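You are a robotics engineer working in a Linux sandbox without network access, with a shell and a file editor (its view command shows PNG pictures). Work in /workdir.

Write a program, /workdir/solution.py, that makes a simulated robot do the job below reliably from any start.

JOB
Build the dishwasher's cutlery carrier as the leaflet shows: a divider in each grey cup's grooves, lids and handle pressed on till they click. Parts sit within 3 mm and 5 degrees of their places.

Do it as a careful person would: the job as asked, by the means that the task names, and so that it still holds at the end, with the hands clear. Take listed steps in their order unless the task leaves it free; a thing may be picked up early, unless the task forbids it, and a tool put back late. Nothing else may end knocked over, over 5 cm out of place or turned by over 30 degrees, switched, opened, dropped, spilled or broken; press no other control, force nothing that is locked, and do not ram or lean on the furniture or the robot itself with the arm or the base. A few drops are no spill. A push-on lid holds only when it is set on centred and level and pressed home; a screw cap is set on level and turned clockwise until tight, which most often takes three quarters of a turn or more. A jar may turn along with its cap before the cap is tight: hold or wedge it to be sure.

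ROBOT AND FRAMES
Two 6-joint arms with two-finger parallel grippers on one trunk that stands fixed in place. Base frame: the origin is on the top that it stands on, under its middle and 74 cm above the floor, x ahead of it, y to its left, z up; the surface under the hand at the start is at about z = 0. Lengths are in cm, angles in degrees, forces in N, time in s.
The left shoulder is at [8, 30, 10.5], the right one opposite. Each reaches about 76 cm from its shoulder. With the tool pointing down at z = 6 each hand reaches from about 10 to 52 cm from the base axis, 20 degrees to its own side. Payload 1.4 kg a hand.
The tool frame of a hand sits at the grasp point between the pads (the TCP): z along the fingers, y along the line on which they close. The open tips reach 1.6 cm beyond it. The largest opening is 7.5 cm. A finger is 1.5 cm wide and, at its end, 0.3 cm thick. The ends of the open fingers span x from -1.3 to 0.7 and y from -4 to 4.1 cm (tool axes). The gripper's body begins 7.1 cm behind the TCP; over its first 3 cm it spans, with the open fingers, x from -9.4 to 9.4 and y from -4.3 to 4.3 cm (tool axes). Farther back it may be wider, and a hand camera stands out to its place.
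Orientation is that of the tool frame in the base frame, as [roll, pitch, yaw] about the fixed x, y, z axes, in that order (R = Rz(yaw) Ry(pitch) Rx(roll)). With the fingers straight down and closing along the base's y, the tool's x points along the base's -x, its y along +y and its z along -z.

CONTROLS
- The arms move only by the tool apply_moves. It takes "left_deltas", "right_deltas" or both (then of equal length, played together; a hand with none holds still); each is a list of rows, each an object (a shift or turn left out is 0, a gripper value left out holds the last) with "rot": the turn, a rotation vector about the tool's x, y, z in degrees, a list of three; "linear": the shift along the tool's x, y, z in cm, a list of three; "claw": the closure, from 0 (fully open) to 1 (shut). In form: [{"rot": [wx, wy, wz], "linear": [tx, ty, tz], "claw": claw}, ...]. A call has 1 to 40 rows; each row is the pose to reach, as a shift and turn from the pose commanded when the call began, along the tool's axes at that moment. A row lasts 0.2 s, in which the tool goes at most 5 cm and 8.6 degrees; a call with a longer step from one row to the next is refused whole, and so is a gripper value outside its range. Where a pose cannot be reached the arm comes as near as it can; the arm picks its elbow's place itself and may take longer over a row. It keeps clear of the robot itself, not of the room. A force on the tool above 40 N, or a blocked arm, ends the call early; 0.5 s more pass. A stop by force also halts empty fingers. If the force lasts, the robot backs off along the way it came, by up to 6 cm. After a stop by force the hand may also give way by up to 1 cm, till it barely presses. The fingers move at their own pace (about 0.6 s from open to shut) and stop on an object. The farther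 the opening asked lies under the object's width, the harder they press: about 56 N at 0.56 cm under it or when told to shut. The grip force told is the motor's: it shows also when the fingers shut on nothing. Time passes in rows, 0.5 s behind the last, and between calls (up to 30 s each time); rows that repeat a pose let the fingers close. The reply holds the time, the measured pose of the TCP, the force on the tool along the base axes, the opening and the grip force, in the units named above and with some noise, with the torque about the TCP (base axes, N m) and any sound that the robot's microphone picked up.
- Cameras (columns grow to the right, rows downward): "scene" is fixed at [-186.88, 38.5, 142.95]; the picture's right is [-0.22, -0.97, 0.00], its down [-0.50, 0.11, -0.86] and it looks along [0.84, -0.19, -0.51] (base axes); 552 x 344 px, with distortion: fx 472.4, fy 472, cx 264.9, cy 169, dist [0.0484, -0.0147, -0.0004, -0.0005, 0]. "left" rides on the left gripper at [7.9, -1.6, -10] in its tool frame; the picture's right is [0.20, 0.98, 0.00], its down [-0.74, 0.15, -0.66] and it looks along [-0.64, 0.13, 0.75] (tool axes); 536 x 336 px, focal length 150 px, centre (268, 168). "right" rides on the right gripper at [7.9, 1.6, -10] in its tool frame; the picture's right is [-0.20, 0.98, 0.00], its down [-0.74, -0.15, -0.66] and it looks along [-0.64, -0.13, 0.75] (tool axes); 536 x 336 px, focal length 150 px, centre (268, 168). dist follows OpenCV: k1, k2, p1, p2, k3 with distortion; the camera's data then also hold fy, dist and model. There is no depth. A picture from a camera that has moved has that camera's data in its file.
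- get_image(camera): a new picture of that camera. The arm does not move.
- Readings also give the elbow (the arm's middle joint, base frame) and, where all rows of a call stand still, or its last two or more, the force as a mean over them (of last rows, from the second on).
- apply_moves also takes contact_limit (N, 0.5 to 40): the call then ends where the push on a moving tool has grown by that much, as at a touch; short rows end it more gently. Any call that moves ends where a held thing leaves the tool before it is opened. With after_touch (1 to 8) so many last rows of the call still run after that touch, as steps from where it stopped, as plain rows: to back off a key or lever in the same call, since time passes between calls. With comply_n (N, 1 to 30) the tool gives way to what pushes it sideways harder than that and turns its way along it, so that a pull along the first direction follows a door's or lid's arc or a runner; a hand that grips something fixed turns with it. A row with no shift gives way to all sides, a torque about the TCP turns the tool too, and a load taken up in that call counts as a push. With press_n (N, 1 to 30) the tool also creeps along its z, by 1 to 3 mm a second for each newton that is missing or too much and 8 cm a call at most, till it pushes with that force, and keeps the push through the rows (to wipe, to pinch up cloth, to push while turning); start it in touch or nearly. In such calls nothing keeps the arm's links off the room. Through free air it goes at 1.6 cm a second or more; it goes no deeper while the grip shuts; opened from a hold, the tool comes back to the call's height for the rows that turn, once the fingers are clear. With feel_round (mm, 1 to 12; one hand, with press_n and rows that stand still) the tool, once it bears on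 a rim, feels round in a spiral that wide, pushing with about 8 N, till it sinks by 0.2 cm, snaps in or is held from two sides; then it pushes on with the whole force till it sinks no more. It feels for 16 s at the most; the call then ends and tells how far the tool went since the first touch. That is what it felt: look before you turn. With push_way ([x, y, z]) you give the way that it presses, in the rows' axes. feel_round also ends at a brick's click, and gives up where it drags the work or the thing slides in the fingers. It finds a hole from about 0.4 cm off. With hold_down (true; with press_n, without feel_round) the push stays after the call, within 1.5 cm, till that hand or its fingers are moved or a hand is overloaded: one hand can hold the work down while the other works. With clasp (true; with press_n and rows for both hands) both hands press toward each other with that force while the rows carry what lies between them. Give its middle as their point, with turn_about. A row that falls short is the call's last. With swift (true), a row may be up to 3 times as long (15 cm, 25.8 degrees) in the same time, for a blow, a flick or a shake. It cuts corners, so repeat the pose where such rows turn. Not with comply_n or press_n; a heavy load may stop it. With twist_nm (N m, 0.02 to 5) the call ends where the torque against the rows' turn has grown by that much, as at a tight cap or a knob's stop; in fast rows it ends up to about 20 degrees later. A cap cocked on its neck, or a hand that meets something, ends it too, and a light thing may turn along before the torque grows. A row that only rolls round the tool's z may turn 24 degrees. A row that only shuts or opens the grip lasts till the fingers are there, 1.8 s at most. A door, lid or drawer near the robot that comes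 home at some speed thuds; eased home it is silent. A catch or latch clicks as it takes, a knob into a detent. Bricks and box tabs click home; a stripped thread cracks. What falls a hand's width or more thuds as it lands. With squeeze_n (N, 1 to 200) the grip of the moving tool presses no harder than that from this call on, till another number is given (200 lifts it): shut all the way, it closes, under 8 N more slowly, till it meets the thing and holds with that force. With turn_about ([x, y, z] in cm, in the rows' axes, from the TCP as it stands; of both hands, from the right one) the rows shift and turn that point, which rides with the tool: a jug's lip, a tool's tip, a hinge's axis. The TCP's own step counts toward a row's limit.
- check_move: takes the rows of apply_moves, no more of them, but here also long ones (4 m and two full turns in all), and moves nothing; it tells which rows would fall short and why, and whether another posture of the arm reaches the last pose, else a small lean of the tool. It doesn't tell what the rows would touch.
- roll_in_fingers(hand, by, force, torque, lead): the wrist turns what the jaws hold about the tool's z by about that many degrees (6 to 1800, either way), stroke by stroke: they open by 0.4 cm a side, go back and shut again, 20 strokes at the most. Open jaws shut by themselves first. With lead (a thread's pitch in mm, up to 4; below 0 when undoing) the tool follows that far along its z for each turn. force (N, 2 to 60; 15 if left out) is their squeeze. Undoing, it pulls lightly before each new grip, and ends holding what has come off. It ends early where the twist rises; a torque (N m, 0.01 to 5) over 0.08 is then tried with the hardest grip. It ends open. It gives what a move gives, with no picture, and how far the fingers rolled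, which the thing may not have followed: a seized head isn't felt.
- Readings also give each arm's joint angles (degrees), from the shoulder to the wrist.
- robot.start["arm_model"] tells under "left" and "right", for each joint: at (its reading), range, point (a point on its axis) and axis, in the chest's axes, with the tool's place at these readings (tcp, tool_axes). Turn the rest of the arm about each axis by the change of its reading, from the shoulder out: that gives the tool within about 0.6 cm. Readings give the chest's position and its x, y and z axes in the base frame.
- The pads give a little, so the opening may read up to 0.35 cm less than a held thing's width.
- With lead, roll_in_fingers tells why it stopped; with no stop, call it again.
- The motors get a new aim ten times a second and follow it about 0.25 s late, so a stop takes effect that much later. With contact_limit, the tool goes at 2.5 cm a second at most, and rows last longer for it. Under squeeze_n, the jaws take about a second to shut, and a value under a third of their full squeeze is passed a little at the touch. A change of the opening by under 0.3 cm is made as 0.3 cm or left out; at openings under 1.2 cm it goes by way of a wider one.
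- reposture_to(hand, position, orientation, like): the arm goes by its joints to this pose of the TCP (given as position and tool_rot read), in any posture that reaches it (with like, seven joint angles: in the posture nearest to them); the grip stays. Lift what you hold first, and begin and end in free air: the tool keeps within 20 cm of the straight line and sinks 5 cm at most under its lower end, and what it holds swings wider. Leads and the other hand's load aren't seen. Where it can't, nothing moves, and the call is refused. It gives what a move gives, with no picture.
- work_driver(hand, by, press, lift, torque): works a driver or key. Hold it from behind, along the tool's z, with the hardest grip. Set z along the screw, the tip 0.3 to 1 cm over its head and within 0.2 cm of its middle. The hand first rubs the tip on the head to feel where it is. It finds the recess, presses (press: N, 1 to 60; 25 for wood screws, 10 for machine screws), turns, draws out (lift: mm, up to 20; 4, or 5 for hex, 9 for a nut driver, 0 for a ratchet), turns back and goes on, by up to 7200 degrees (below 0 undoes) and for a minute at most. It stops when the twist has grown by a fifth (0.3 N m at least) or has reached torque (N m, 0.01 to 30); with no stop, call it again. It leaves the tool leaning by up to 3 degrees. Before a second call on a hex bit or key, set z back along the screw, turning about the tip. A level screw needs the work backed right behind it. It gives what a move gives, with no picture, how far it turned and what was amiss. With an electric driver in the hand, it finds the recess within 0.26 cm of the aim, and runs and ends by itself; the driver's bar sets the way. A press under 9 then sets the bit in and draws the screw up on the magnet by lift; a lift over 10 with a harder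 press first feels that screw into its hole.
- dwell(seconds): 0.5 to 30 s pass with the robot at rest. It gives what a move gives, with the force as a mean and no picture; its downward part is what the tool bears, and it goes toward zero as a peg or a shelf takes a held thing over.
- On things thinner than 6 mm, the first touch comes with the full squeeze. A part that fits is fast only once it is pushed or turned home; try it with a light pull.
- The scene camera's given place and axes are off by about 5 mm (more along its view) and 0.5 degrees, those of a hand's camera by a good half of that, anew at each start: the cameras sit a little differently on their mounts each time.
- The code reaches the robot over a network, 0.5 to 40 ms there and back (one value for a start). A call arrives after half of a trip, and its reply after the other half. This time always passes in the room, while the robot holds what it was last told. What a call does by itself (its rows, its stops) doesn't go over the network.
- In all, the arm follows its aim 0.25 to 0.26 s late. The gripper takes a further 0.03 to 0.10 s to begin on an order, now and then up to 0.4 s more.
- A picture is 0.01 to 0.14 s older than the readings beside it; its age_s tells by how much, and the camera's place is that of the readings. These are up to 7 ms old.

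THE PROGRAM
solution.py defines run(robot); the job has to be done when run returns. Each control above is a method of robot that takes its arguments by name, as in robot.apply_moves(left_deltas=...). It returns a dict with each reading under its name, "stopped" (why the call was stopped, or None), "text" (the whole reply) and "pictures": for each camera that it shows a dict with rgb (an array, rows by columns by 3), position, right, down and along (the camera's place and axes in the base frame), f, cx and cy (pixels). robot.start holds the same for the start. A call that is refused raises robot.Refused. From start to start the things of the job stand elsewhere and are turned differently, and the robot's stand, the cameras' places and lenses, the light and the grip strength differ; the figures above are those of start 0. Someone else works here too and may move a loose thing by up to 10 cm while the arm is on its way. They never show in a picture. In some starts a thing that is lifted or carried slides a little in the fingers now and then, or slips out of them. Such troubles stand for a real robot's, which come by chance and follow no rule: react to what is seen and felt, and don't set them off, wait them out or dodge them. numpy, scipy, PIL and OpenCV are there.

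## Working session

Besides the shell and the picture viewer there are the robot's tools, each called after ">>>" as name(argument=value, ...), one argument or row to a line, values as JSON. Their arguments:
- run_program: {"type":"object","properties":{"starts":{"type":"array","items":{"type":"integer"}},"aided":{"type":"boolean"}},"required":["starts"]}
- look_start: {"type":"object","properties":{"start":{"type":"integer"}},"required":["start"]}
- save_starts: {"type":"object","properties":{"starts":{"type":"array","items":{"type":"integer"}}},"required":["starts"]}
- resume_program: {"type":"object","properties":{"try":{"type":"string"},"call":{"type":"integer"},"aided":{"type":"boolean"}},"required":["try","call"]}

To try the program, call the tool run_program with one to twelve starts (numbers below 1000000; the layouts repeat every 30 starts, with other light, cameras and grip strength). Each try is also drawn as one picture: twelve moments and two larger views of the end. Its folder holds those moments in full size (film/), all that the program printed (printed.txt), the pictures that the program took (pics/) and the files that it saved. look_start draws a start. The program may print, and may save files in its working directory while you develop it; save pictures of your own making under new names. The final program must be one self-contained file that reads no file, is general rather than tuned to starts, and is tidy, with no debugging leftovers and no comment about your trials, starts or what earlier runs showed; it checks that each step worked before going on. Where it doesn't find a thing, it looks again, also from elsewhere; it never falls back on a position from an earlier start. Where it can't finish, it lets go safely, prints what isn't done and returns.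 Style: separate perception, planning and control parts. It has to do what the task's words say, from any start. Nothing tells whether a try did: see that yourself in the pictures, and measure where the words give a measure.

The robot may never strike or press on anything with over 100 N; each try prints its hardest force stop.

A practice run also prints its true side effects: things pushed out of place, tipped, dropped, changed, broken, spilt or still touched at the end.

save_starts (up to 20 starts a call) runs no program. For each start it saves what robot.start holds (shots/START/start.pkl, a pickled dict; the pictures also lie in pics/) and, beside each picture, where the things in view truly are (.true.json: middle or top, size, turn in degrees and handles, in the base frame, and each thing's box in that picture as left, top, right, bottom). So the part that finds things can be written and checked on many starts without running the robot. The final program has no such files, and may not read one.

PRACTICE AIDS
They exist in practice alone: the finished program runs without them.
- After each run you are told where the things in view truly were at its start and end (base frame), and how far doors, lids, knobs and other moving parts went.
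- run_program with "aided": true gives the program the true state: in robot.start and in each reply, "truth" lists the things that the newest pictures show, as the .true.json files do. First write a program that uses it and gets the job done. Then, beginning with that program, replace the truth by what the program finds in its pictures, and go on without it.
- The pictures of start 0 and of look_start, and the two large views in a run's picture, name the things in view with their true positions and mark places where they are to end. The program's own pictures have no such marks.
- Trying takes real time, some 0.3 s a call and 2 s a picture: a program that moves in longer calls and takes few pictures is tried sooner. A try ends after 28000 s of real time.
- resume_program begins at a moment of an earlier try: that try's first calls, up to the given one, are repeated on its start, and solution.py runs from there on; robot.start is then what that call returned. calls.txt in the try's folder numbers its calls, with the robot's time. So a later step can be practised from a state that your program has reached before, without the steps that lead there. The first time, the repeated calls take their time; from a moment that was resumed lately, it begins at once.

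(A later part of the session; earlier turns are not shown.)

```bash
cd /workdir && cat src/d_search.py
```

```text
class View:
    """A picture, where its camera stood, and what the known things hide in it."""

    def __init__(self, world, picture):
        self.picture = picture
        self.to_camera = picture.to_camera()
        self.nearest = self.paint([box for part in world.parts for box in carry(part.pose(), part.kind.boxes)])

    def paint(self, boxes, values=None):
        """A layer that holds, for each pixel, the value (or else the distance) of the nearest box there."""
        layer = np.full(self.picture.blind.shape, np.inf, np.float32)
        boxes = carry(self.to_camera, np.reshape(boxes, (-1, 8, 3)))
        distances = np.linalg.norm(boxes, axis=2).min(1)
        for k in np.argsort(-distances):
            if boxes[k, :, 2].min() > 0.5:
                hull = cv2.convexHull(np.int32(self.picture.project(boxes[k]) + 0.5))
                cv2.fillConvexPoly(layer, hull, float((distances if values is None else values)[k]))
        return layer

    def seen(self, poses, points):
        """Pixels of a thing's points at each pose, and how much each counts: nothing if hidden, less if far."""
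        points = carry(np.float32(self.to_camera @ poses), np.float32(points))
        pixels, distances = self.picture.project(points), np.linalg.norm(points, axis=-1)
        free = self.picture.shows(points) & (distances < self.picture.lookup(self.nearest, pixels))
        return pixels, free * np.minimum(45 / distances, 1) ** 2


class Hunt:
    """Searches pictures for a thing on the table, together with what stands in it."""

    def __init__(self, world, pictures, root):
        self.views, self.rng = [View(world, picture) for picture in pictures], world.rng
        pieces = [(part.kind, inverse(root.pose()) @ part.pose()) for part in root.members()]
        self.boxes = np.concatenate([carry(pose, kind.boxes) for kind, pose in pieces])
        self.hues = np.concatenate([kind.box_hues for kind, _ in pieces])
        self.probes = np.concatenate([0.6 * self.boxes[:, k] + 0.4 * self.boxes.mean(1) for k in (0, 3, 5, 6)])
        rows = np.concatenate([np.dstack([carry(pose, solid.points), carry(pose, solid.points + 0.2 * solid.along),
                                          solid.outward @ pose[:3, :3].T])[solid.convex]
                               for solid, pose in [(kind.plain, pose) for kind, pose in pieces]])
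        self.edges = np.float32(np.moveaxis(rows[self.rng.permutation(len(rows))[:150]], 2, 0))
        self.enough = 0.6 * np.sqrt(len(pictures))

    def colouring(self, poses):
        """The share of the thing that has the right hue in the pictures, at each pose."""
        right = total = 0
        for view in self.views:
            pixels, weights = view.seen(poses, self.probes)
            right += np.mean(weights * (view.picture.lookup(view.picture.hues, pixels) == np.tile(self.hues, 4)), 1)
            total += weights.mean(1)
        return right / np.maximum(total, self.enough)

    def merit(self, poses):
        """How well the thing's edges and hues match the pictures, at each pose."""
        (points, ahead, outward), matched, total = self.edges, 0, 0
        for view in self.views:
            eyes = np.float32(inverse(view.to_camera @ poses)[:, None, :3, 3])
            facing = ((eyes - points) * outward > 0.05).any(2)
            pixels, weights = view.seen(poses, points)
            weights *= facing / (facing.sum(1, keepdims=True) + 1)
            run = view.picture.project(carry(np.float32(view.to_camera @ poses), ahead)) - pixels
            direction = np.round(np.arctan2(run[..., 1:], run[..., :1]) * 8 / np.pi).astype(int) % 8
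            match = np.take_along_axis(view.picture.lookup(view.picture.directions, pixels), direction, 2)[..., 0]
            matched, total = matched + (match * weights).sum(1), total + weights.sum(1)
        return matched / np.maximum(total, self.enough) + 0.4 * self.colouring(poses)

    def places(self, rest, count):
        """The likeliest distinct poses of the thing resting in one way, with their merits."""
        def poses(rows):
            return on_table(*rows.T) @ rest

        period = 180 if rest[2, 2] > 0.999 else 360
        cells = np.mgrid[-14:64:1.5, -78:50:1.5, 0:1].reshape(3, -1).T
        cells = cells[self.colouring(poses(cells)) > 0.25]
        rows = (cells[:, None] + np.outer(np.arange(0, period, 15), [0, 0, 1])).reshape(-1, 3)
        colouring = self.colouring(poses(rows))
        rows = rows[np.argsort(-colouring)[:min(3000, np.sum(colouring > 0.5))]]
        for kept, apart, jitter in ((30, 1.5, 1.0), (10, 2.0, 0.5), (count, 2.5, 0)):
            if not len(rows):
                return []
            merits, best = self.merit(poses(rows)), []
            while len(best) < kept and merits.max() > 0:
                best.append((merits.max(), rows[merits.argmax()]))
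                away = rows - best[-1][1]
                away[:, 2] = ((away[:, 2] + period / 2) % period - period / 2) / 12
                merits[np.linalg.norm(away, axis=1) < apart] = 0
            steps = self.rng.normal(0, jitter, (30, 3)) * [0.6, 0.6, 5] * (np.arange(30) > 0)[:, None]
            rows = np.reshape([row + steps for _, row in best], (-1, 3))
        return [(merit, poses(row[None])[0]) for merit, row in best]

    def quality(self, pose, fits):
        """Rates a fitted pose by its edges, the telling hue inside its outline and other hues just outside it."""
        boxes, hue, counts = carry(pose, self.boxes), self.hues.max(), np.zeros(4)
        for view in self.views:
            body = np.uint8(view.paint(boxes, self.hues) == hue)
            free, right = view.picture.blind == 0, view.picture.hues == hue
            inside = free & (body > 0) & (view.paint(boxes) < view.nearest)
            wide, narrow = (cv2.dilate(body, np.ones((k, k))) for k in (9, 3))
            ring = free & (wide > narrow) & np.isinf(view.nearest)
            counts += right[inside].sum(), inside.sum(), np.sum(~right[ring]), ring.sum()
        inside, outside = counts[::2] / (counts[1::2] + 10)
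        sizes = np.array([fit.size for fit in fits])
        score = sizes @ [fit.score for fit in fits] / (sizes.sum() + 5)
        self.detail = score, self.merit(pose[None])[0], inside, outside
        return score * self.merit(pose[None])[0] * min(inside / 0.8, 1) * (0.3 + 0.7 * outside)


class Sighting:
    """A place in one picture where a thing may be, though the camera's own place is still in doubt."""

    def __init__(self, world, hunt, root, pose):
        view, = hunt.views
        self.world, self.picture, self.kind, self.seen = world, view.picture, root.kind, view.to_camera @ pose
        with world.on_trial(root), world.as_in(self.picture) as hand:
            self.lay(root)
            fit = self.apply(root)
            self.seen = world.seen_from(hand, root)[0]
            self.quality = hunt.quality(inverse(view.to_camera) @ self.seen, [fit])

    def lay(self, root):
        pose = self.picture.hand.camera() @ self.seen
        root.lay(on_table(*pose[:2, 3], heading(pose)), 10)

    def apply(self, root):
        """Takes the thing to lie in this line of sight and fits it there."""
        sightline = shift(*self.kind.middle)
        sightline[:3, :3] = Rotation.align_vectors(inverse(self.seen)[:3, 3] - self.kind.middle, [0, 0, 1])[0].as_matrix()
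        information = np.linalg.inv(spread(0.5, 0.5, 4, 4, 4, 4, about=sightline))
        self.world.absorb(self.picture.hand, root, self.seen, information, np.zeros(6))
        return self.world.fit(self.picture.hand, self.picture, root)

    def shows(self, root):
        """Whether this is a known thing seen again; if so, the sighting takes over which way round it is."""
        pose, jacobian = self.world.seen_from(self.picture.hand, root)
        covariance = jacobian @ self.world.covariance @ jacobian.T + spread(0.4, 0.4, 0.4, 2, 2, 2)
        for seen in self.seen @ turn("z", [0, 180]):
            miss = to_twist(inverse(pose) @ seen)
            if miss @ np.linalg.solve(covariance, miss) < 20:
                self.seen = seen
                return True
        return False


def taken(world, kind, pose):
    """Whether a thing at this pose would stand in one that is already known."""
    return any(np.mean(np.all(np.abs(carry(inverse(part.pose()) @ pose, kind.dots) - part.kind.middle)
                              < part.kind.plain.high - part.kind.middle, 1)) > 0.1 for part in world.parts)


def calibrate(world, pictures):
    """Finds the green and blue things picture by picture, the clearest first, which ties the cameras together."""
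    roots = {root.kind: root for root in world.missing() if root.kind in (GREEN_CUP, *LIDS)}
    sightings = []
    for picture, root in itertools.product(pictures, roots.values()):
        hunt = Hunt(world, [picture], root)
        sightings += [Sighting(world, hunt, root, pose) for merit, pose in hunt.places(np.eye(4), 3) if merit > 0.7]
    for sighting in sorted(sightings, key=lambda sighting: -sighting.quality):
        if sighting.quality < 0.45:
            break
        with world.as_in(sighting.picture) as hand:
            root = next(filter(sighting.shows, world.all(sighting.kind)), None)
            spare = [part for part in world.missing() if part.kind is sighting.kind]
            if root is None and spare and not taken(world, sighting.kind, hand.camera() @ sighting.seen):
                root = spare[0]
                sighting.lay(root)
            if root:
                sighting.apply(root)


def fit_in_all(world, pictures, root, pose):
    """Takes a thing to lie about there and fits it and what stands in it in each picture, the nearest first."""
    root.lay(pose, 0.5)
    fits = []
    for picture in sorted(pictures, key=lambda picture: -picture.size_of(root.kind, picture.to_camera() @ pose))[:6]:
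        with world.as_in(picture) as hand:
            fits += [world.fit(hand, picture, part) for part in world.largest_first(hand, picture) if part.root() is root]
    return fits


def find(world, pictures, root):
    """Searches the pictures together for a missing thing and, if it shows, tracks it from then on."""
    hunt = Hunt(world, pictures, root)
    places = [place for rest in root.kind.rests for place in hunt.places(rest, 3) if not taken(world, root.kind, place[1])]
    rated = []
    for merit, pose in sorted(places, key=lambda place: -place[0])[:3]:
        with world.on_trial(root):
            fits = fit_in_all(world, pictures, root, pose)
            rated.append((hunt.quality(root.pose(), fits), root.pose(), hunt.detail))
    quality, pose, _ = max(rated, key=lambda entry: entry[0], default=(0, None, 0))
    world.log = rated
    if quality > root.kind.least_quality:
        fit_in_all(world, pictures, root, pose)
    return root.found
```

```bash
cd /workdir && cat src/e_planning.py
```

```text
# ======================================================================================
# Planning
# ======================================================================================

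class Room:
    """What one arm has to keep clear of, as things stand."""

    FAR = 4.0

    def __init__(self, world, hand, without=()):
        self.hand = hand
        self.things = [(part.kind, np.float32(inverse(part.pose()))) for part in world.parts
                       if part.parent is not hand and part not in without] + [(TRUNK, np.eye(4))]
        other = next(h for h in world.hands.values() if h is not hand)
        self.other = [np.float32(row[::2]) for row in arm_balls(other.frames(parked_joints(other.sign)))]

    def gaps(self, points, radii=0.0):
        """How far the balls of each row stay from all things, up to FAR."""
        points, radii = np.float32(points), np.broadcast_to(np.float32(radii), points.shape[1])
        gaps, reach = np.full(points.shape[:2], self.FAR), self.FAR + radii[:, None]
        for kind, to_own in self.things:
            own = carry(to_own, points)
            near = np.nonzero(((own > kind.plain.low - reach) & (own < kind.plain.high + reach)).all(2))
            gaps[near] = np.minimum(gaps[near], kind.distance(own[near]) - radii[near[1]])
        return gaps.min(1)

    def clearance(self, joints, opening, load=None, floor=0.0):
        """The least gap at each posture. `load` is the held thing's kind and its pose in the tool."""
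        frames = self.hand.frames(joints)
        centres, radii = arm_balls(frames)
        dots = finger_dots(opening)
        if load:
            dots = np.concatenate([dots, carry(load[1], load[0].dots)])
        dots = carry(frames[-1], dots)
        to_other = np.linalg.norm(np.float32(centres[:, ::2, None]) - self.other[0], axis=3) - self.other[1]
        to_base = np.linalg.norm(centres[:, 13:] - arm_base(self.hand.sign)[:3, 3], axis=2) - radii[13:]
        return np.minimum.reduce([self.gaps(centres, radii), self.gaps(dots),
                                  (centres[..., 2] - radii).min(1) - 3, dots[..., 2].min(1) - floor,
                                  (to_other.min(2) - radii[::2]).min(1) - 3, to_base.min(1) - 7])

    def route(self, start, goal, opening, load, rng):
        """Postures that lead from start to goal through free air, by the shortest way found."""
        def gaps(postures):
            return self.clearance(postures, opening, load, floor=2.5)

        at_start, at_goal = gaps(np.array([start, goal]))

        def free(corners):
            path = np.concatenate([beads_of_joints(a, b) for a, b in zip(corners, corners[1:])])
            from_start, to_goal = (np.abs(path - end).max(1) for end in (start, goal))
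            needed = np.minimum.reduce([at_start - 0.2 + from_start / 15, at_goal - 0.2 + to_goal / 15,
                                        np.full(len(path), 1.5)])
            return np.all(gaps(path[::4]) >= needed[::4]) and np.all(gaps(path) >= needed)

        if free([start, goal]):
            return [start, goal]
        shares = rng.uniform(-0.1, 1.1, (300, 1))
        lifts = rng.uniform(0, 1, (300, 1)) * [0, -25, -10, -25, 0, 0] + rng.normal(0, 1, (300, 6)) * [8, 8, 8, 8, 12, 15]
        vias = np.clip(start + shares * (goal - start) + lifts, JOINT_LOW + 4, JOINT_HIGH - 4)
        vias = vias[gaps(vias) > 1.5]
        options = [[start, via, goal] for via in vias[:60]]
        options += [[start, *sorted(pair, key=lambda via: np.abs(via - start).sum()), goal]
                    for pair in zip(vias, vias[1:])]
        for lift in np.outer((0.4, 0.7, 1.0, 1.5), [0, -20, -5, -20, 0, 0]):
            ends = np.clip([start + lift, goal + lift], JOINT_LOW + 4, JOINT_HIGH - 4)
            options += [[start, ends[0], goal], [start, ends[1], goal], [start, *ends, goal]]
        options.sort(key=lambda corners: np.linalg.norm(np.diff(corners, axis=0) * [1, 1, 1, 0.7, 0.5, 0.3], axis=1).sum())
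        for corners in options:
            if free(corners):
                return corners
        raise Setback(f"no free way for the {self.hand.side} arm")


def beads_of_joints(start, end, step=2.0):
    count = int(np.ceil(np.max(np.abs(end - start) * [1, 1, 1, 0.7, 0.5, 0.4]) / step)) + 1
    return np.linspace(start, end, max(count, 2))


def finger_dots(opening):
    """Points along the edges of both fingers, in the tool frame."""
    return np.concatenate([beads(corners[k], corners[k + 4], 0.6)
                           for corners in finger_corners(opening) for k in range(8)])


def survey_joints(sign, swing, roll=0):
    """A high posture that looks over the table; swing turns the arm toward the trunk and roll the camera."""
    joints = solve_joints(sign, pointing_down([26, 30 * sign, 26], 0, 30))
    joints[[0, 5]] = swing, roll
    return joints


def parked_joints(sign):
    return survey_joints(sign, -25)


SWEEP = [(-50, 100), (-10, 100), (30, 100), (70, 90), (80, 30), (65, -100), (15, -100), (-35, -100)]


class Grip:
    """A way to hold a part: the tool's pose in the part's axes, the width held and the opening to let go."""

    BACK = shift(0, 0, -4)

    def __init__(self, point, facing, pitch, width, opening, cost):
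        self.pose = pointing_down(point, facing, pitch)
        self.width, self.opening, self.pitch = width, opening, pitch
        self.cost = cost + abs(pitch - 15) / 20


@functools.cache
def grips_of(kind):
    """All grips on a part that leave the fingers clear of the rest of it."""
    if kind in CUPS:
        ways = [((side * 2.75, y, 9.3), 90, 0.3, 2.6, 0) for side in (1, -1) for y in (-2, 2)]
        ways += [((0, side * 4.35, 9.3), 0, 0.3, 2.6, 0.3) for side in (1, -1)]
    elif kind in LIDS:
        ways = [((0, 0, 2.8), 0, 1.0, 3.2, 0), ((0, 0, 2.8), 90, 3.0, 5.2, 0.8)]
    elif kind is DIVIDER:
        ways = [((0, 0, 8.7), 0, 0.27, 2.2, 0)]
    else:
        ways = [((x, 0, 17.0), 0, 2.35, 5.0, abs(x) / 3) for x in (-3.5, 0, 3.5)]
    grips = [Grip(point, facing + about, pitch, *rest) for point, facing, *rest in ways
             for about in (0, 180) for pitch in (-20, -10, 0, 10, 17, 24, 30, 36, 43, 50)]
    return [grip for grip in grips if kind.distance(carry(grip.pose, finger_dots(grip.opening))).min() > 0.1]


class Place:
    """Where a part is taken or left, and the poses above it by which it goes and comes."""

    def __init__(self, pose, above):
        self.pose, self.above, self.entry = pose, list(above), None


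class Entry:
    """How a part goes into its seat: leaning, it dips in with one corner, is drawn to the walls and set upright."""

    def __init__(self, seat, corner, flip):
        self.seat, self.corner, self.flip = seat, np.array(corner), turn("z", flip)
        self.half, self.leans, self.dip, self.back, self.over = self.figures(seat.kind)
        self.tip = shift(*self.corner * self.half, 0)

    @staticmethod
    def figures(kind):
        """Half the entering size, the leans, the dip, and the corner's offsets before and after it is drawn."""
        if kind in CUPS:
            return (2.9, 4.5), (8, 5), 0.5, (-0.25, -0.35), (0.3, 0.25)
        if kind in LIDS:
            return (2.55, 4.15), (7, 4.5), 0.4, (-0.35, -0.35), (0.25, 0.25)
        if kind is DIVIDER:
            return (2.55, 0), (12, 0), 0.55, (-0.6, 0), (0.35, 0)
        return (13.75, 0), (1.5, 0), 0.6, (0, 0), (0, 0)

    def pose(self, height, toward=(0, 0), leaning=(0, 0)):
        """The part's pose with its leading corner that high over its final place."""
        about_y, about_x = self.corner * self.leans * leaning
        at_tip = shift(*self.corner * toward, height) @ turn("y", about_y) @ turn("x", -about_x)
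        return self.seat.pose() @ self.tip @ at_tip @ inverse(self.tip) @ self.flip

    def waiting(self):
        return self.pose(self.seat.depth + 1.5, (0.7 * (self.seat.kind in CUPS), 0), (1, 1))

    def poised(self):
        return self.pose(self.seat.depth + 0.35, self.back, (1, 1))

    def dipping(self):
        low, drawn = self.seat.depth - self.dip, (self.back[0], self.over[1])
        return [self.pose(low, self.back, (1, 1)), self.pose(low, drawn, (1, 1)), self.pose(low, drawn, (1, 0)),
                self.pose(low, (self.over[0], 0), (1, 0)), self.pose(low, (self.over[0], 0)), self.pose(low - 0.3)]

    def place(self):
        place = Place(self.pose(0), [self.waiting(), self.poised(), self.pose(self.seat.depth)])
        place.entry = self
        return place


class Seat:
    """A place in the carrier: what goes there, into which part, how deep, and with how much play."""

    def __init__(self, kind, holder, local, depth, play):
        self.kind, self.holder, self.local, self.depth, self.play = kind, holder, local, depth, play
        self.part = None

    def pose(self):
        return self.holder.pose() @ self.local

    def places(self):
        both = Entry.figures(self.kind)[1][1] > 0
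        return [Entry(self, (x, y), flip).place() for x in (1, -1) for y in (1, -1)[:1 + both] for flip in (0, 180)]


class Step:
    """One hand takes a part with a grip and leaves it at a place."""

    def __init__(self, part, hand, grip, place, cost):
        self.part, self.hand, self.grip, self.place, self.cost = part, hand, grip, place, cost


class Mover:
    """Finds the best way to bring one part somewhere, setting it down in between if need be."""

    RELAY_COST = 2.0

    def __init__(self, world, part):
        self.world, self.part = world, part
        self.options = [(hand, grip) for hand in world.hands.values() for grip in grips_of(part.kind)]
        self.grip_costs = np.array([grip.cost for _, grip in self.options])
        self.rooms = {hand: Room(world, hand, [part]) for hand in world.hands.values()}

    def postures(self, place):
        """The joints for every hand and grip: at the place, drawn back from it and above it."""
        grips = np.array([grip.pose for grip in grips_of(self.part.kind)])[:, None]
        tools = np.concatenate([place.pose @ grips, place.pose @ grips @ Grip.BACK, place.above @ grips], 1)
        return np.concatenate([hand.joints_for(tools) for hand in self.rooms])

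    def reach_costs(self, place):
        joints = self.postures(place)
        room = joint_room(joints).min(1)
        return np.where(room > 3, 8 / np.maximum(room, 1) + np.abs(joints[:, 0, 4] - 90) / 40, np.inf)

    def costs(self, place, wanted=True):
        """What speaks against each of the wanted hands and grips at a place."""
        costs, joints = np.where(wanted, self.reach_costs(place), np.inf), self.postures(place)
        if next(iter(self.rooms.values())).gaps(carry(np.array(place.above[:2]), self.part.kind.dots)).min() < 0.05:
            return costs + np.inf
        for key, group in itertools.groupby(np.nonzero(costs < np.inf)[0],
                                            lambda k: (self.options[k][0], self.options[k][1].opening)):
            index = list(group)
            gaps = self.rooms[key[0]].clearance(joints[index].reshape(-1, 6), key[1]).reshape(len(index), -1).min(1)
            costs[index] += np.where(gaps > 0.2, 0.4 / np.maximum(gaps, 0.1), np.inf)
        return costs

    def taking(self):
        pose = self.part.pose()
        return self.costs(Place(pose, [raised(pose, 3)])) + self.grip_costs

    def direct(self, goals):
        costs = np.array([self.taking + self.costs(goal, self.taking < np.inf) for goal in goals])
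        goal, option = np.unravel_index(np.argmin(costs), costs.shape)
        return Step(self.part, *self.options[option], goals[goal], costs[goal, option])

    def spots(self, count=7):
        """Free places on the table in front of the robot, the roomiest first."""
        grid = np.array(list(itertools.product(range(16, 42, 2), range(-24, 19, 2), [1.0])))
        room = next(iter(self.rooms.values()))
        ring = carry(turn("z", np.arange(0, 360, 20)), np.array([[3.0, 0, 0], [5.5, 0, 0]])).reshape(-1, 3)
        merits = room.gaps(grid[:, None] + ring)
        merits = np.where(merits > 0.6, merits - np.abs(grid[:, 0] - 28) / 15, -np.inf)
        spots = []
        while len(spots) < count and merits.max() > -np.inf:
            spot = grid[np.argmax(merits)]
            merits[np.linalg.norm(grid - spot, axis=1) < 6] = -np.inf
            spots += [Place(pose, [raised(pose, 3)]) for yaw in range(0, 360, 30) for pose in [on_table(*spot[:2], yaw)]]
        return spots

    def relayed(self, goals):
        """The first step of the best way over a spot on the table."""
        leaving = np.min([self.costs(goal) for goal in goals], 0) + self.grip_costs
        spots = self.spots(7 * 12)
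        wanted = np.minimum(self.taking, leaving) < np.inf
        table = np.array([self.reach_costs(spot) for spot in spots])
        checked = set()
        while len(spots):
            totals = (table + self.taking).min(1) + (table + leaving).min(1) + self.RELAY_COST
            best = np.argmin(totals)
            if best in checked or totals[best] == np.inf:
                return Step(self.part, *self.options[np.argmin(table[best] + self.taking)], spots[best], totals[best])
            table[best] = self.costs(spots[best], wanted)
            checked.add(best)
        return Step(self.part, None, None, None, np.inf)


def choose_step(world, parts, seat):
    """The best next step toward getting one of the parts into the seat."""
    movers, goals = [Mover(world, part) for part in parts], seat.places()
    steps = [mover.direct(goals) for mover in movers]
    if min(step.cost for step in steps) > 5 and seat.kind in CUPS + LIDS:
        steps += [mover.relayed(goals) for mover in movers]
    return min(steps, key=lambda step: step.cost)
```

```bash
cd /workdir && cat src/f_control.py src/g_job.py; cat dev/harness.py dev/build.py; cat solution.py
```

```text
# ======================================================================================
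# Control
# ======================================================================================

class Arm:
    """Moves one arm and keeps the world's readings up to date."""

    FRICTION = np.array([0.2, 0.25, 0.25, 0.25, 0.3, 0.25])
    STIFFNESS = np.array([80, 80, 80, 10, 10, 10])

    def __init__(self, robot, world, side):
        self.robot, self.world, self.side = robot, world, side
        self.hand = world.hands[side]
        self.hand.read(robot.start)
        self.aim, self.trim, self.reply = self.hand.joints, np.zeros(6), robot.start

    def play(self, postures, opening=None, **options):
        """Commands these postures, one to a row. Returns False if the arm was stopped."""
        for first in range(0, len(postures), 40):
            batch = np.array(postures[first:first + 40])
            tools = link_frames(self.hand.sign, np.vstack([self.aim, batch]))[-1]
            rows = [{"linear": twist[:3].tolist(), "rot": np.degrees(twist[3:]).tolist()}
                    for twist in map(to_twist, inverse(tools[0]) @ tools[1:])]
            if opening is not None:
                rows[0]["claw"] = float(1 - opening / OPEN)
            self.reply = self.robot.apply_moves(**{self.side + "_deltas": rows}, **options)
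            for hand in self.world.hands.values():
                hand.read(self.reply)
            self.aim = batch[-1]
            if self.reply["stopped"] or "out of reach" in self.reply["text"]:
                self.aim, self.trim = self.hand.joints, np.zeros(6)
                return False
        return True

    def follow(self, corners, speed=4.0, **options):
        """Runs through postures at up to `speed` cm a row, starting and ending gently."""
        path = np.concatenate([beads_of_joints(a, b, 0.5) for a, b in zip(corners, corners[1:])])
        tools = link_frames(self.hand.sign, path)[-1]
        steps = inverse(tools[:-1]) @ tools[1:]
        turns = np.degrees(Rotation.from_matrix(steps[:, :3, :3]).magnitude())
        rows = np.r_[0, np.cumsum(np.maximum(np.linalg.norm(steps[:, :3, 3], axis=1) / speed, turns / min(7.5, 4 * speed)) + 1e-6)]
        count = int(np.ceil(rows[-1])) + 1 + 2 * (rows[-1] > 0.7)
        paces = np.minimum(np.minimum(np.arange(1, count + 1), np.arange(count, 0, -1) - 0.3) / 2.5, 1)
        marks = np.cumsum(paces) / paces.sum() * rows[-1]
        return self.play(np.stack([np.interp(marks, rows, joint) for joint in path.T], 1), **options)

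    def travel(self, goal, opening=None):
        """Goes to a posture round whatever is in the way."""
        part = self.world.load(self.hand)
        load = part and (part.kind, part.local())
        corners = Room(self.world, self.hand).route(self.hand.joints, goal, max(self.hand.opening, opening or 0),
                                                    load, self.world.rng)
        self.trim = np.zeros(6)
        if not self.follow([self.aim, *corners[1:]], 3.0 if load else 4.0, opening=opening):
            raise Setback(f"the {self.side} arm was stopped on its way")

    def joints_for(self, tool):
        joints = self.hand.joints_for(tool)
        if np.min(joint_room(joints)) < 0.7:
            raise Setback(f"out of the {self.side} arm's reach")
        return joints

    def slide(self, *tools, speed=1.5, **options):
        """Takes the tool along straight lines, leading each joint by what its friction holds back."""
        corners = [self.aim]
        last, joints = self.hand.pose(), self.hand.joints
        for tool in tools:
            count = int(np.ceil(max(np.divide(gap(last, tool), (1.0, 3.0))) + 1e-6))
            postures = self.joints_for(np.array([between(last, tool, (k + 1) / count) for k in range(count)]))
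            leads = self.FRICTION * np.tanh(np.diff(np.vstack([joints, postures]), axis=0) / 0.08)
            corners += list(postures + self.trim + leads)
            last, joints = tool, postures[-1]
        return self.follow(corners, speed, **options)

    def settle(self, tool, within=0.1, point=np.zeros(3), tries=3):
        """Slides to a pose and corrects till a point of the tool lies that near its place."""
        for _ in range(tries):
            if not self.slide(tool):
                raise Setback(f"the {self.side} hand met something")
            self.trim = np.clip(self.trim + 0.5 * (self.joints_for(tool) - self.hand.joints), -1.5, 1.5)
            miss = carry(self.hand.pose(), point[None])[0] - carry(tool, point[None])[0]
            if np.linalg.norm(miss * [1, 1, 0.7]) < within and gap(self.hand.pose(), tool)[1] < 0.7:
                break

    def bear_down(self, point, newtons):
        """Leads each soft joint by as much as it takes to push straight down on a point with that force."""
        axes = joint_axes(self.hand.sign, self.hand.frames(self.hand.joints))
        torques = -newtons * (axes[2] + axes[3] * point[1] - axes[4] * point[0]) / 100
        return self.follow([self.aim, self.rest + np.degrees(torques / self.STIFFNESS)], 0.6)

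    def rise(self):
        """Takes the gripper's body straight up from where it starts, then draws the arm in."""
        start, body = link_frames(self.hand.sign, self.aim)[-1], shift(-3, 0, -8)
        outward = turn("z", -self.hand.sign * self.aim[0])
        postures = []
        for share in np.linspace(0.1, 1, 10):
            pose = raised(start @ body, share * max(34 - (start @ body)[2, 3], 0))
            pose[:3, :3] = (outward @ turn("y", -35 * share) @ inverse(outward) @ pose)[:3, :3]
            postures.append(solve_joints(self.hand.sign, pose @ inverse(body)))
        self.follow([self.aim, *postures, survey_joints(self.hand.sign, self.aim[0])])

    def grip(self):
        self.play([self.aim], 0, squeeze_n=40)

    def set_opening(self, opening, **options):
        self.play([self.aim] * 2, opening, **options)

    def force(self):
        return np.array(self.reply[self.side + "_wrist_force"])

    def picture(self):
        return Picture(self.robot.get_image(camera=self.side)["pictures"][self.side], self.hand)

    def look(self, *wanted):
        return self.world.track(self.hand, self.picture(), wanted)


# ======================================================================================
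# The job
# ======================================================================================

LOOSE = spread(0.3, 0.3, 0.02, 0.05, 0.05, 3)


class Builder:
    def __init__(self, robot):
        self.world = World()
        self.arms = {side: Arm(robot, self.world, side) for side in SIDES}
        self.seats = []
        world = self.world
        self.frame = world.add(FRAME)
        for kind in [GREEN_CUP, GREEN_LID] + [GREY_CUP, BLUE_LID] * 3:
            world.add(kind)
        stand = world.add(DIVIDER_STAND)
        for slot in (-1, 0, 1):
            world.add(DIVIDER, stand, shift(slot * DIVIDER_PITCH, 0, STAND_FLOOR), spread(0.08, 0.05, 0.02, 1, 0.3, 0.5))
        world.add(HANDLE, world.add(HANDLE_STAND), shift(0, 0, STAND_FLOOR), spread(0.1, 0.1, 0.02, 1, 0.1, 0.4))
        world.add(LEAFLET)

    def note(self, *words):
        pass

    def survey(self):
        for arm in self.arms.values():
            arm.rise()
        for arm in self.arms.values():
            swings = [-45, 0, 45, 85] if arm.hand.sign > 0 else [-70, -30, 10, 50, 85]
            for count, swing in enumerate(swings):
                arm.follow([arm.aim, survey_joints(arm.hand.sign, swing)])
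                picture = arm.picture()
                if count < 2:
                    self.world.measure_mount(arm.hand, picture)
                self.explore(arm, picture)
            arm.follow([arm.aim, parked_joints(arm.hand.sign)])

    def explore(self, arm, picture):
        self.world.track(arm.hand, picture)

    def use(self, hand):
        """The arm of that hand, the other one having made way."""
        for arm in self.arms.values():
            parked = parked_joints(arm.hand.sign)
            if arm.hand is not hand and np.abs(arm.hand.joints - parked).max() > 5:
                arm.travel(parked)
        return self.arms[hand.side]

    def pinch(self, arm, part, grip):
        arm.travel(arm.joints_for(part.pose() @ grip.pose @ Grip.BACK), grip.opening)
        if not arm.look(part)[part].good():
            raise Setback(f"the {part.kind.name} is not where it was")
        arm.slide(part.pose() @ grip.pose @ shift(0, 0, -2.6))
        arm.look(part)
        arm.settle(part.pose() @ grip.pose, 0.2)
        arm.grip()
        self.note("width", arm.hand.opening)
        if not grip.width - 0.4 < arm.hand.opening < grip.width + 0.3:
            raise Setback(f"missed the {part.kind.name}")

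    def take(self, arm, part, grip):
        hand = arm.hand
        self.pinch(arm, part, grip)
        off = to_twist(inverse(hand.pose()) @ part.pose() @ grip.pose) * [1, 0, 1, 0, 1, 0]
        part.put(hand, from_twist(off) @ inverse(grip.pose), spread(0.12, 0.04, 0.12, 0.4, 0.6, 0.4, about=grip.pose),
                 spread(0.2, 0.01, 0.4, 0.1, 4, 0.1, about=grip.pose))
        arm.slide(raised(hand.pose(), 3))
        arm.look(part)

    def let_go(self, arm, part, grip):
        arm.set_opening(grip.opening)
        arm.slide(arm.hand.pose() @ Grip.BACK)
        arm.look(part)

    def set_down(self, arm, part, pose):
        arm.travel(arm.joints_for(raised(pose, 3) @ inverse(part.local())))
        arm.look(part)
        arm.slide(raised(pose, -0.1) @ inverse(part.local()), speed=1.0)
        part.put(None, pose, LOOSE)

    def insert(self, arm, part, entry):
        hand, seat = arm.hand, entry.seat

        def tool(pose):
            return pose @ inverse(part.local())

        def left():
            return (inverse(seat.pose()) @ part.pose())[:3, 3]

        tip = (part.local() @ entry.flip @ entry.tip)[:3, 3]
        arm.travel(arm.joints_for(tool(entry.waiting())))
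        arm.look(part, seat.holder)
        arm.settle(tool(entry.poised()), 0.25, tip, 2)
        arm.look(part, seat.holder)
        arm.settle(tool(entry.poised()), 0.15, tip)
        arm.slide(*map(tool, entry.dipping()), speed=0.4)
        arm.look(part, seat.holder)
        self.note("entered?", left())
        if seat.depth > 5:
            arm.slide(tool(entry.pose(seat.depth - 2.2)), speed=0.4)
            arm.look(part, seat.holder)
            self.note("groove?", left())
        if seat.depth > 1:
            arm.slide(tool(entry.pose(-0.3)), speed=1.0, contact_limit=12)
            arm.look(part, seat.holder)
            self.note("left to go", left())
        if part.kind in (BLUE_LID, GREEN_LID, HANDLE):
            if left()[2] > 1.2:
                raise Setback("blocked")
            arm.rest = hand.joints + arm.trim
            for newtons in (6, 12, 17, 22, 27, 32):
                going = arm.bear_down(seat.pose()[:3, 3], newtons)
                text = arm.reply["text"]
                arm.play([arm.aim] * 3)
                self.note("press", newtons, left(), arm.force(), arm.aim - hand.joints)
                arm.look(part, seat.holder)
                if "click" in text + arm.reply["text"] or not going:
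                    break
            arm.bear_down(seat.pose()[:3, 3], 0)
            arm.look(part, seat.holder)
        part.put(seat.holder, seat.local, seat.play, 0 * LOOSE)
        seat.part = part

    def spare(self, kind):
        return [part for part in self.world.all(kind) if all(seat.part is not part for seat in self.seats)]

    def fill(self, seat):
        step = choose_step(self.world, self.spare(seat.kind), seat)
        if step.cost == np.inf:
            raise Setback(f"no way to seat a {seat.kind.name}")
        self.note(step.part.kind.name, step.hand.side, "pitch", step.grip.pitch, "cost", step.cost,
                  step.place.entry.corner if step.place.entry else step.place.pose[:2, 3])
        arm = self.use(step.hand)
        self.take(arm, step.part, step.grip)
        if step.place.entry:
            self.insert(arm, step.part, step.place.entry)
        else:
            self.set_down(arm, step.part, step.place.pose)
        self.let_go(arm, step.part, step.grip)

    def next_seat(self):
        """The first empty seat in the leaflet's order."""
        frame, = self.world.all(FRAME)
        if not self.seats:
            way = np.sign(frame.pose()[1, 0])
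            self.seats = [Seat(kind, frame, shift(way * BAY_PITCH * bay, 0, FRAME_FLOOR), FRAME_WALL - FRAME_FLOOR,
                               spread(0.06, 0.07, 0.02, 0.1, 0.1, 0.6))
                          for kind, bay in ((GREY_CUP, 1.5), (GREY_CUP, 0.5), (GREY_CUP, -0.5), (GREEN_CUP, -1.5))]
        cups = [seat.part for seat in self.seats[:4]]
        if len(self.seats) == 4 and all(cups):
            snug = spread(0.03, 0.03, 0.02, 0.2, 0.2, 0.4)
            self.seats += [Seat(DIVIDER, cup, shift(0, 0, CUP_FLOOR), CUP_HEIGHT - CUP_FLOOR, snug) for cup in cups[:3]]
            self.seats += [Seat(kind, cup, shift(0, 0, CUP_HEIGHT - LID_SKIRT_HEIGHT), LID_SKIRT_HEIGHT, snug)
                           for cup, kind in zip(cups, [BLUE_LID] * 3 + [GREEN_LID])]
            self.seats += [Seat(HANDLE, frame, shift(0, 0, FRAME_FLOOR), SOCKET_TOP - FRAME_FLOOR,
                                spread(0.08, 0.08, 0.03, 1.5, 0.1, 0.3))]
        return next((seat for seat in self.seats if seat.part is None), None)

"""development harness: logs every call, can seed the world from the truth, checkpoints for resume"""
from util import *
import prog, json, traceback
from layouts import things
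class Tap:
    def __init__(s,robot): s.r=robot; s.start=robot.start; s.Refused=robot.Refused; s.n=0; s.t=robot.start.get('t',0); s.last=None; s.truth=robot.start.get('truth')
    def __getattr__(s,name):
        f=getattr(s.r,name)
        def g(**kw):
            s.n+=1; rep=f(**kw); s.last=rep
            if 't' in rep: s.t=rep['t']
            if 'truth' in rep: s.truth=rep['truth']
            if name!='get_image':
                side='left' if 'left_deltas' in kw else 'right'
                extra=[l for l in rep['text'].split('\n') if not l.startswith(('t:','left_','right_','chest')) and 'joints allow' not in l]
                rows=kw.get(side+'_deltas',[])
                if CFG.get('calls'): out(f"   #{s.n} t={s.t:.1f} {side[0]} rows={len(rows)}",{k:v for k,v in kw.items() if 'deltas' not in k},np.array(rep[side+'_position']),'F',np.array(rep[side+'_wrist_force']),'w',rep[side+'_grip_width'],' | '.join(extra)[:300])
                LOG.append(dict(kind='move',n=s.n,kw=kw,rep={k:v for k,v in rep.items() if k!='pictures'}))
            return rep
        return g
LOG=[]; CFG={}; FILE=[None]
def out(*a):
    if FILE[0] is None: FILE[0]=open('trace.txt','w')
    print(*[('%.2f'%x if isinstance(x,float) else x) for x in a],file=FILE[0],flush=True)
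def startno(): return int(os.getcwd().split('start')[-1].split('_')[0])
def tlist(truth): return truth['things'] if isinstance(truth,dict) else (truth or [])
def truth_of(part,truth):
    c=carry(part.pose(),((part.kind.fine.low+part.kind.fine.high)/2)[None])[0]
    T=[t for t in tlist(truth) if KIND.get(t['name']) is part.kind]
    if not T: return None,c
    t=min(T,key=lambda t:np.linalg.norm(t['centre']-c)); return t,c
def pname(p): return p.kind.name.replace(' ','_')+str([q for q in p.world.stock if q.kind is p.kind].index(p))
def snapshot(w): return dict(state=w.state.copy(),cov=np.float32(w.covariance),joints={k:(h.joints,h.opening) for k,h in w.hands.items()},
    parts=[(p.kind.name,p.slot,None if p.parent is None else p.parent.side if isinstance(p.parent,Hand) else w.stock.index(p.parent),p.anchor,p.slack,p.found) for p in w.stock])
KINDS={k.name:k for k in vars(prog).values() if isinstance(k,Kind)}
def restore(d):
    w=World()
    for name,slot,par,anchor,slack,*f in d['parts']:
        p=Part(w,KINDS[name]); p.slot,p.anchor,p.slack,p.found=slot,anchor,slack,f[0] if f else True; w.stock.append(p)
    for p,e in zip(w.stock,d['parts']): p.parent=None if e[2] is None else w.hands[e[2]] if isinstance(e[2],str) else w.stock[e[2]]
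    w.state=d['state'].copy(); w.covariance=np.float64(d['cov'])+1e-10*np.eye(len(w.state))
    for k,h in w.hands.items(): h.joints,h.opening=d['joints'][k]
    return w
def patch(tap):
    pic0=Arm.picture; track0=World.track
    def picture(s):
        p=pic0(s); k=sum(e['kind']=='pic' for e in LOG); p.k=k
        LOG.append(dict(kind='pic',k=k,n=tap.n,t=tap.t,h=s.side,pic=tap.last['pictures'][s.side],truth=tap.last.get('truth'),before=snapshot(s.world),tag=''))
        return p
    def track(s,hand,pic,wanted=(),**kw):
        T0=hand.pose(); fits=track0(s,hand,pic,wanted,**kw)
        e=[e for e in LOG if e['kind']=='pic'][pic.k]; e['after']=snapshot(s); e['after']['cov']=None; e['wanted']=[s.stock.index(p) for p in wanted]
        txt=''
        for p in wanted:
            f=fits[p]; txt+=f" {pname(p)}:{f.score:.2f}/{f.size:.0f}/{f.share:.2f}{'' if f.good() else ' BAD'}{' SHIFTED' if getattr(f,'shifted',0) else ''}"
            t,c=truth_of(p,e['truth'])
            if t and CFG.get('err',1): txt+=f" e={c-t['centre']} {((heading(p.pose())-t['yaw']+90)%180-90):.1f} tilt {np.degrees(np.arccos(min(1,p.pose()[2,2]))):.1f}/{t['tilt']}"
        out(f"  pic{pic.k} #{tap.n} t={tap.t:.1f} {hand.side[0]} jump %.2f %.2f"%gap(T0,hand.pose()),txt,'others',' '.join('%.2f'%f.score for p,f in fits.items() if p not in wanted))
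        return fits
    Arm.picture=picture; World.track=track
    Builder.note=lambda s,*a: out(f'[{tap.t:.1f} #{tap.n}]',*a)
class Pk(pickle.Pickler):
    def persistent_id(s,o): return ('kind',o.name) if isinstance(o,Kind) else ('tap',) if isinstance(o,Tap) else None
def checkpoint(b,tap,tag=''):
    with open(f'ck_{tap.n}.pkl','wb') as f: Pk(f).dump(b)
    out('CHECKPOINT',tap.n,tag)
def load_checkpoint(path,tap):
    u=pickle.Unpickler(open(path,'rb')); u.persistent_load=lambda i: KINDS[i[1]] if i[0]=='kind' else tap
    return u.load()
def seed(w,s,noise=.3):
    rng=np.random.default_rng(0)
    for t in things(s%30):
        if t['name'] in KIND and t['name']!='divider': w.add(KIND[t['name']],None,tpose(t)@on_table(*rng.normal(0,noise,2),rng.normal(0,3*noise)),spread(.4,.4,.02,.05,.05,2),LOOSE)
    D=[t for t in things(s%30) if t['name']=='divider']
    if not w.all(DIVIDER_STAND): w.add(DIVIDER_STAND,None,on_table(*np.mean([t['centre'][:2] for t in D],0),D[0]['yaw']),spread(.4,.4,.02,.05,.05,2),LOOSE)
    for k in (-1,0,1): w.add(DIVIDER,w.all(DIVIDER_STAND)[0],shift(k*DIVIDER_PITCH,0,STAND_FLOOR),spread(.08,.05,.02,1,.3,.5))
    if not w.all(HANDLE_STAND): w.add(HANDLE_STAND,None,shift(0,0,-1.2)@w.all(HANDLE)[0].pose(),spread(.4,.4,.02,.05,.05,2),LOOSE)
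    w.all(HANDLE)[0].put(w.all(HANDLE_STAND)[0],shift(0,0,STAND_FLOOR),spread(.1,.1,.02,1,.1,.4))
def save():
    pickle.dump(LOG,open('log.pkl','wb'))
def guarded(f,robot):
    tap=Tap(robot); patch(tap); t0=time.time()
    try: f(tap)
    except Exception: out(traceback.format_exc()); print(traceback.format_exc()[-600:])
    finally: save(); print('calls',tap.n,'sim',tap.t,'real %.0f cpu %.0f'%(time.time()-t0,time.process_time()))
import glob
def build(out='/workdir/dev/prog.py'):
    open(out,'w').write(''.join(open(f).read() for f in sorted(glob.glob('/workdir/src/*.py'))).rstrip()+'\n')
if __name__=='__main__': build()
import sys; sys.path.insert(0,'/workdir/dev')
from harness import *
def main(tap):
    b=Builder(tap)
    for arm in b.arms.values(): arm.rise()
    for arm in b.arms.values():
        for view in SWEEP:
            arm.follow([arm.aim, survey_joints(arm.hand.sign, *view)]); arm.picture()
        arm.follow([arm.aim, parked_joints(arm.hand.sign)]); arm.picture()
def run(robot): guarded(main,robot)
```

```bash
cd /workdir && cat dev/view.py dev/t_feat.py dev/t_find.py dev/t_plan.py dev/util.py; ls runs; ls runs/011_start2 runs/011_start2/pics | head -60; ls shots | head -40
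```

```text
"""view.py RUN 'indices' [cols] [scale] [crop x0,y0,x1,y1] ; overlay of the tracked models"""
from harness import *
def load(run):
    import glob
    return [e for e in pickle.load(open(glob.glob(f'/workdir/runs/{run}/log.pkl')[0],'rb')) if e['kind']=='pic']
def world_of(e,which='after'):
    d=dict(e.get(which) or e['before'])
    if d['cov'] is None: d['cov']=np.eye(len(d['state']))
    return restore(d)
if __name__=='__main__':
    P=load(sys.argv[1]); idx=eval(sys.argv[2]); cols=int(sys.argv[3]) if len(sys.argv)>3 else 2; S=int(sys.argv[4]) if len(sys.argv)>4 else 2
    crop=eval(sys.argv[5]) if len(sys.argv)>5 else None; mode=sys.argv[6] if len(sys.argv)>6 else 'o'
    ims=[];labs=[]
    for i in idx:
        e=P[i]; w=world_of(e); h=w.hands[e['h']]; pic=mkpic(h,e['pic'])
        for m in mode:
            im=overlay(w,h,pic,S) if m=='o' else cv2.resize(np.ascontiguousarray((255*(pic.rgb[...,::-1]/255.)**.8).astype(np.uint8)),None,fx=S,fy=S,interpolation=cv2.INTER_CUBIC)
            if crop: im=im[crop[1]*S:crop[3]*S,crop[0]*S:crop[2]*S]
            ims.append(im); labs.append(f"{i} t={e['t']}")
    mont(ims,'/workdir/dev/m.png',cols,1,rot=False,labels=labs)
from view import *
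KIND['carrier leaflet']=LEAFLET
def allthings(run,P):
    s=int(run.split('start')[-1]); T=list(things(s%30))
    for e in P:
        for t in tlist(e['truth']):
            if not any(o['name']==t['name'] and np.allclose(o['centre'],t['centre'],atol=.5) for o in T): T.append(t)
    return s,T
def setup(run,n=18):
    P=load(run)[:n]; s,T=allthings(run,P)
    class R: start=pickle.load(open(f'/workdir/shots/{s%30}/start.pkl','rb'))
    b=Builder(R); w=b.world; pics=[]
    for i,e in enumerate(P):
        h=w.hands[e['h']]; j,h.opening=e['before']['joints'][e['h']]; h.assume(j)
        if i%9<3: w.measure_mount(h,Picture(e['pic'],h))
        pics.append(Picture(e['pic'],h))
    return b,w,pics,T
def place_truth(w,T):
    used=[]
    for root in w.missing():
        k={DIVIDER_STAND:DIVIDER,HANDLE_STAND:HANDLE}.get(root.kind,root.kind)
        ts=[t for t in T if KIND.get(t['name']) is k and not any(t is u for u in used)]
        if not ts or k is LEAFLET: continue
        c=np.mean([t['centre'][:2] for t in ts],0) if k is DIVIDER else ts[0]['centre'][:2]
        used.append(ts[0]); root.lay(on_table(*c,ts[0]['yaw']),.1)
if __name__=='__main__':
  rows=[]
  for run in sys.argv[1].split(','):
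    b,w,pics,T=setup(run); place_truth(w,T)
    for _ in range(2):
        for p in pics: p.hand.assume(p.joints); w.track(p.hand,p)
    true=[]
    for p in pics: p.hand.assume(p.joints); w.track(p.hand,p); true.append([(q.kind,T_) for q,T_ in w.screens(p.hand).items()])
    b,w,pics,T=setup(run); t0=time.time(); th=0
    for i,p in enumerate(pics):
        p.hand.assume(p.joints)
        for root in {r.kind:r for r in w.missing() if r.kind is not LEAFLET}.values():
            t1=time.time(); pl=Hunt(w,p,root).places(np.eye(4),180,4); th+=time.time()-t1
            for merit,pose in pl:
                if merit<.6: continue
                before=w.state.copy(),w.covariance.copy(); root.upright=turn('z',heading(pose))
                f=w.try_place(p,root,inverse(p.hand.camera())@pose); seen=w.seen_from(p.hand,root)[0]
                d,a=min([(np.linalg.norm(r[:3,3]),abs((heading(r)+90)%180-90)) for k,T_ in true[i] if k is root.kind for r in [inverse(T_)@seen]])
                rows.append((run,i,root.kind.name,merit,*f,np.linalg.norm(seen[:3,3]),d,a))
                w.state,w.covariance=before; root.found=False
    print(run,time.time()-t0,th,flush=True)
  pickle.dump(rows,open(sys.argv[2],'wb'))
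from t_feat import *
V=len(sys.argv)>2
def errs(w,T,lim=(.4,2.5)):
    r=''; E=[(p,*truth_of(p,T)) for p in w.parts]; m=np.median([(c-t['centre'])[:2] for p,t,c in E if t],0)
    for p,t,c in E:
        if t:
            d=np.linalg.norm((c-t['centre'])[:2]-m); a=((heading(p.pose())-t['yaw']+90)%180-90)
            if d>lim[0]+.4 or abs(a)>lim[1] or p.kind is LEAFLET: r+=f' {pname(p)} {(c-t["centre"])[:2]-m} {a:.0f}'
    return f'gauge {m}'+r
if __name__=='__main__':
  for run in sys.argv[1].split(','):
    b,w,pics,T=setup(run); pics=pics[:8]+pics[9:17]; t0=time.time()
    calibrate(w,pics); t1=time.time(); a=f'{len(w.parts)} '
    if V:
        for k in (GREY_CUP,BLUE_LID,GREEN_LID,GREEN_CUP,FRAME): w.add(k)
    for root in w.missing():
        t2=time.time(); ok=find(w,pics,root)
        a+=f' {pname(root)}:'+','.join('%d'%(r[0]*100) for r in w.log)
        if V: print('   ',pname(root),ok,'%.0fs'%(time.time()-t2),[('%.2f'%r[0],np.round(r[2],2).tolist(),r[1][:2,3].round().tolist()) for r in w.log[:2]])
    t2=time.time(); sc=[]
    for p in pics:
        with w.as_in(p) as h: sc.append(np.median([f.score for f in w.track(h,p).values() if f.size>25] or [0]))
    print(run,'%.0f+%.0fs'%(t1-t0,t2-t1),a); print('    scores',''.join('%d'%(x*10) for x in sc),errs(w,T),'MISSING',[pname(p) for p in w.missing()],flush=True)
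from harness import *
for s in eval(sys.argv[1]):
    class R: start=pickle.load(open(f'/workdir/shots/{s}/start.pkl','rb'))
    b=Builder(R); seed(b.world,s,0); txt=''; t0=time.time(); n=0
    while (seat:=b.next_seat()):
        ps=b.spare(seat.kind)
        if not ps: txt+=' none'; seat.part=b.world.add(seat.kind,seat.holder,seat.local,seat.play); continue
        m=choose_step(b.world,ps,seat); p=m.part; n+=1
        if m.cost<np.inf and not m.place.entry and n<3:
            txt+=f' ({m.hand.side[0]}>{m.place.pose[0,3]:.0f},{m.place.pose[1,3]:.0f})'; p.put(None,m.place.pose,LOOSE); continue
        txt+=' %s'%(f'{m.hand.side[0]}{m.grip.pitch:+d}/{m.cost:.1f}' if m.cost<np.inf else '--------').ljust(9)
        p.put(seat.holder,seat.local,seat.play); seat.part=p; n=0
    print('%2d'%s,txt,'%.0fs'%(time.time()-t0),flush=True)
import os; os.environ['OMP_NUM_THREADS']='1'; os.environ['OPENBLAS_NUM_THREADS']='1'
import sys,pickle,time,numpy as np,cv2
sys.path.insert(0,'/workdir/dev')
from prog import *
from mont import mont
np.set_printoptions(precision=2,suppress=True,linewidth=200)
KIND={'cutlery cup':GREY_CUP,'small-parts cup':GREEN_CUP,'slotted lid':BLUE_LID,'mesh lid':GREEN_LID,'divider':DIVIDER,'carrier frame':FRAME,'carrier handle':HANDLE,'divider stand':DIVIDER_STAND,'handle stand':HANDLE_STAND}
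def tpose(t): return shift(*t['centre'][:2],t['foot_top_z'][0])@turn('z',t['yaw'])
def overlay(w,hand,pic,S=3,fits=None,parts=None):
    im=cv2.resize(np.ascontiguousarray((255*(pic.rgb[...,::-1]/255.)**.8).astype(np.uint8)),None,fx=S,fy=S,interpolation=cv2.INTER_CUBIC)
    sc=w.screens(hand)
    for p,T in sc.items():
        if parts and p not in parts: continue
        e=Edges.in_view(pic,p.kind.fine,T,[(k.kind.plain,v) for k,v in sc.items() if k is not p],2000)
        for u,v in (pic.project(carry(T,e.points))+.5)*S-.5: cv2.circle(im,(int(u*8),int(v*8)),6,(0,255,255) if p.parent is hand else (0,0,255),-1,cv2.LINE_AA,3)
    c,_=cv2.findContours(cv2.resize(pic.blind,None,fx=S,fy=S),cv2.RETR_LIST,cv2.CHAIN_APPROX_SIMPLE); cv2.drawContours(im,c,-1,(0,255,0),1)
    return im
def mkpic(hand,shot):
    return Picture(shot,hand)
002_start1
004_start0
005_start0
006_start14
006_start16
006_start20
006_start4
007_start0
007_start14
007_start18
007_start4
008_start0
008_start14
008_start18
008_start4
009_start0
009_start14
009_start18
009_start4
010_start11
010_start2
010_start23
010_start5
011_start1
011_start12
011_start17
011_start2
011_start22
011_start27
011_start3
011_start9
runs/011_start2:
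calls.txt
film
film.png
log.pkl
pics
printed.txt
solution.py

runs/011_start2/pics:
000_left.json
000_left.png
000_right.json
000_right.png
000_scene.json
000_scene.png
006_left.json
006_left.png
008_left.json
008_left.png
010_left.json
010_left.png
013_left.json
013_left.png
015_left.json
015_left.png
018_left.json
018_left.png
020_left.json
020_left.png
023_left.json
023_left.png
025_left.json
025_left.png
028_right.json
028_right.png
030_right.json
030_right.png
032_right.json
032_right.png
035_right.json
035_right.png
037_right.json
037_right.png
040_right.json
040_right.png
042_right.json
042_right.png
045_right.json
045_right.png
047_right.json
047_right.png
0
1
10
11
12
13
14
15
16
17
18
19
2
20
21
22
23
24
25
26
27
28
29
3
4
5
6
7
8
9
```

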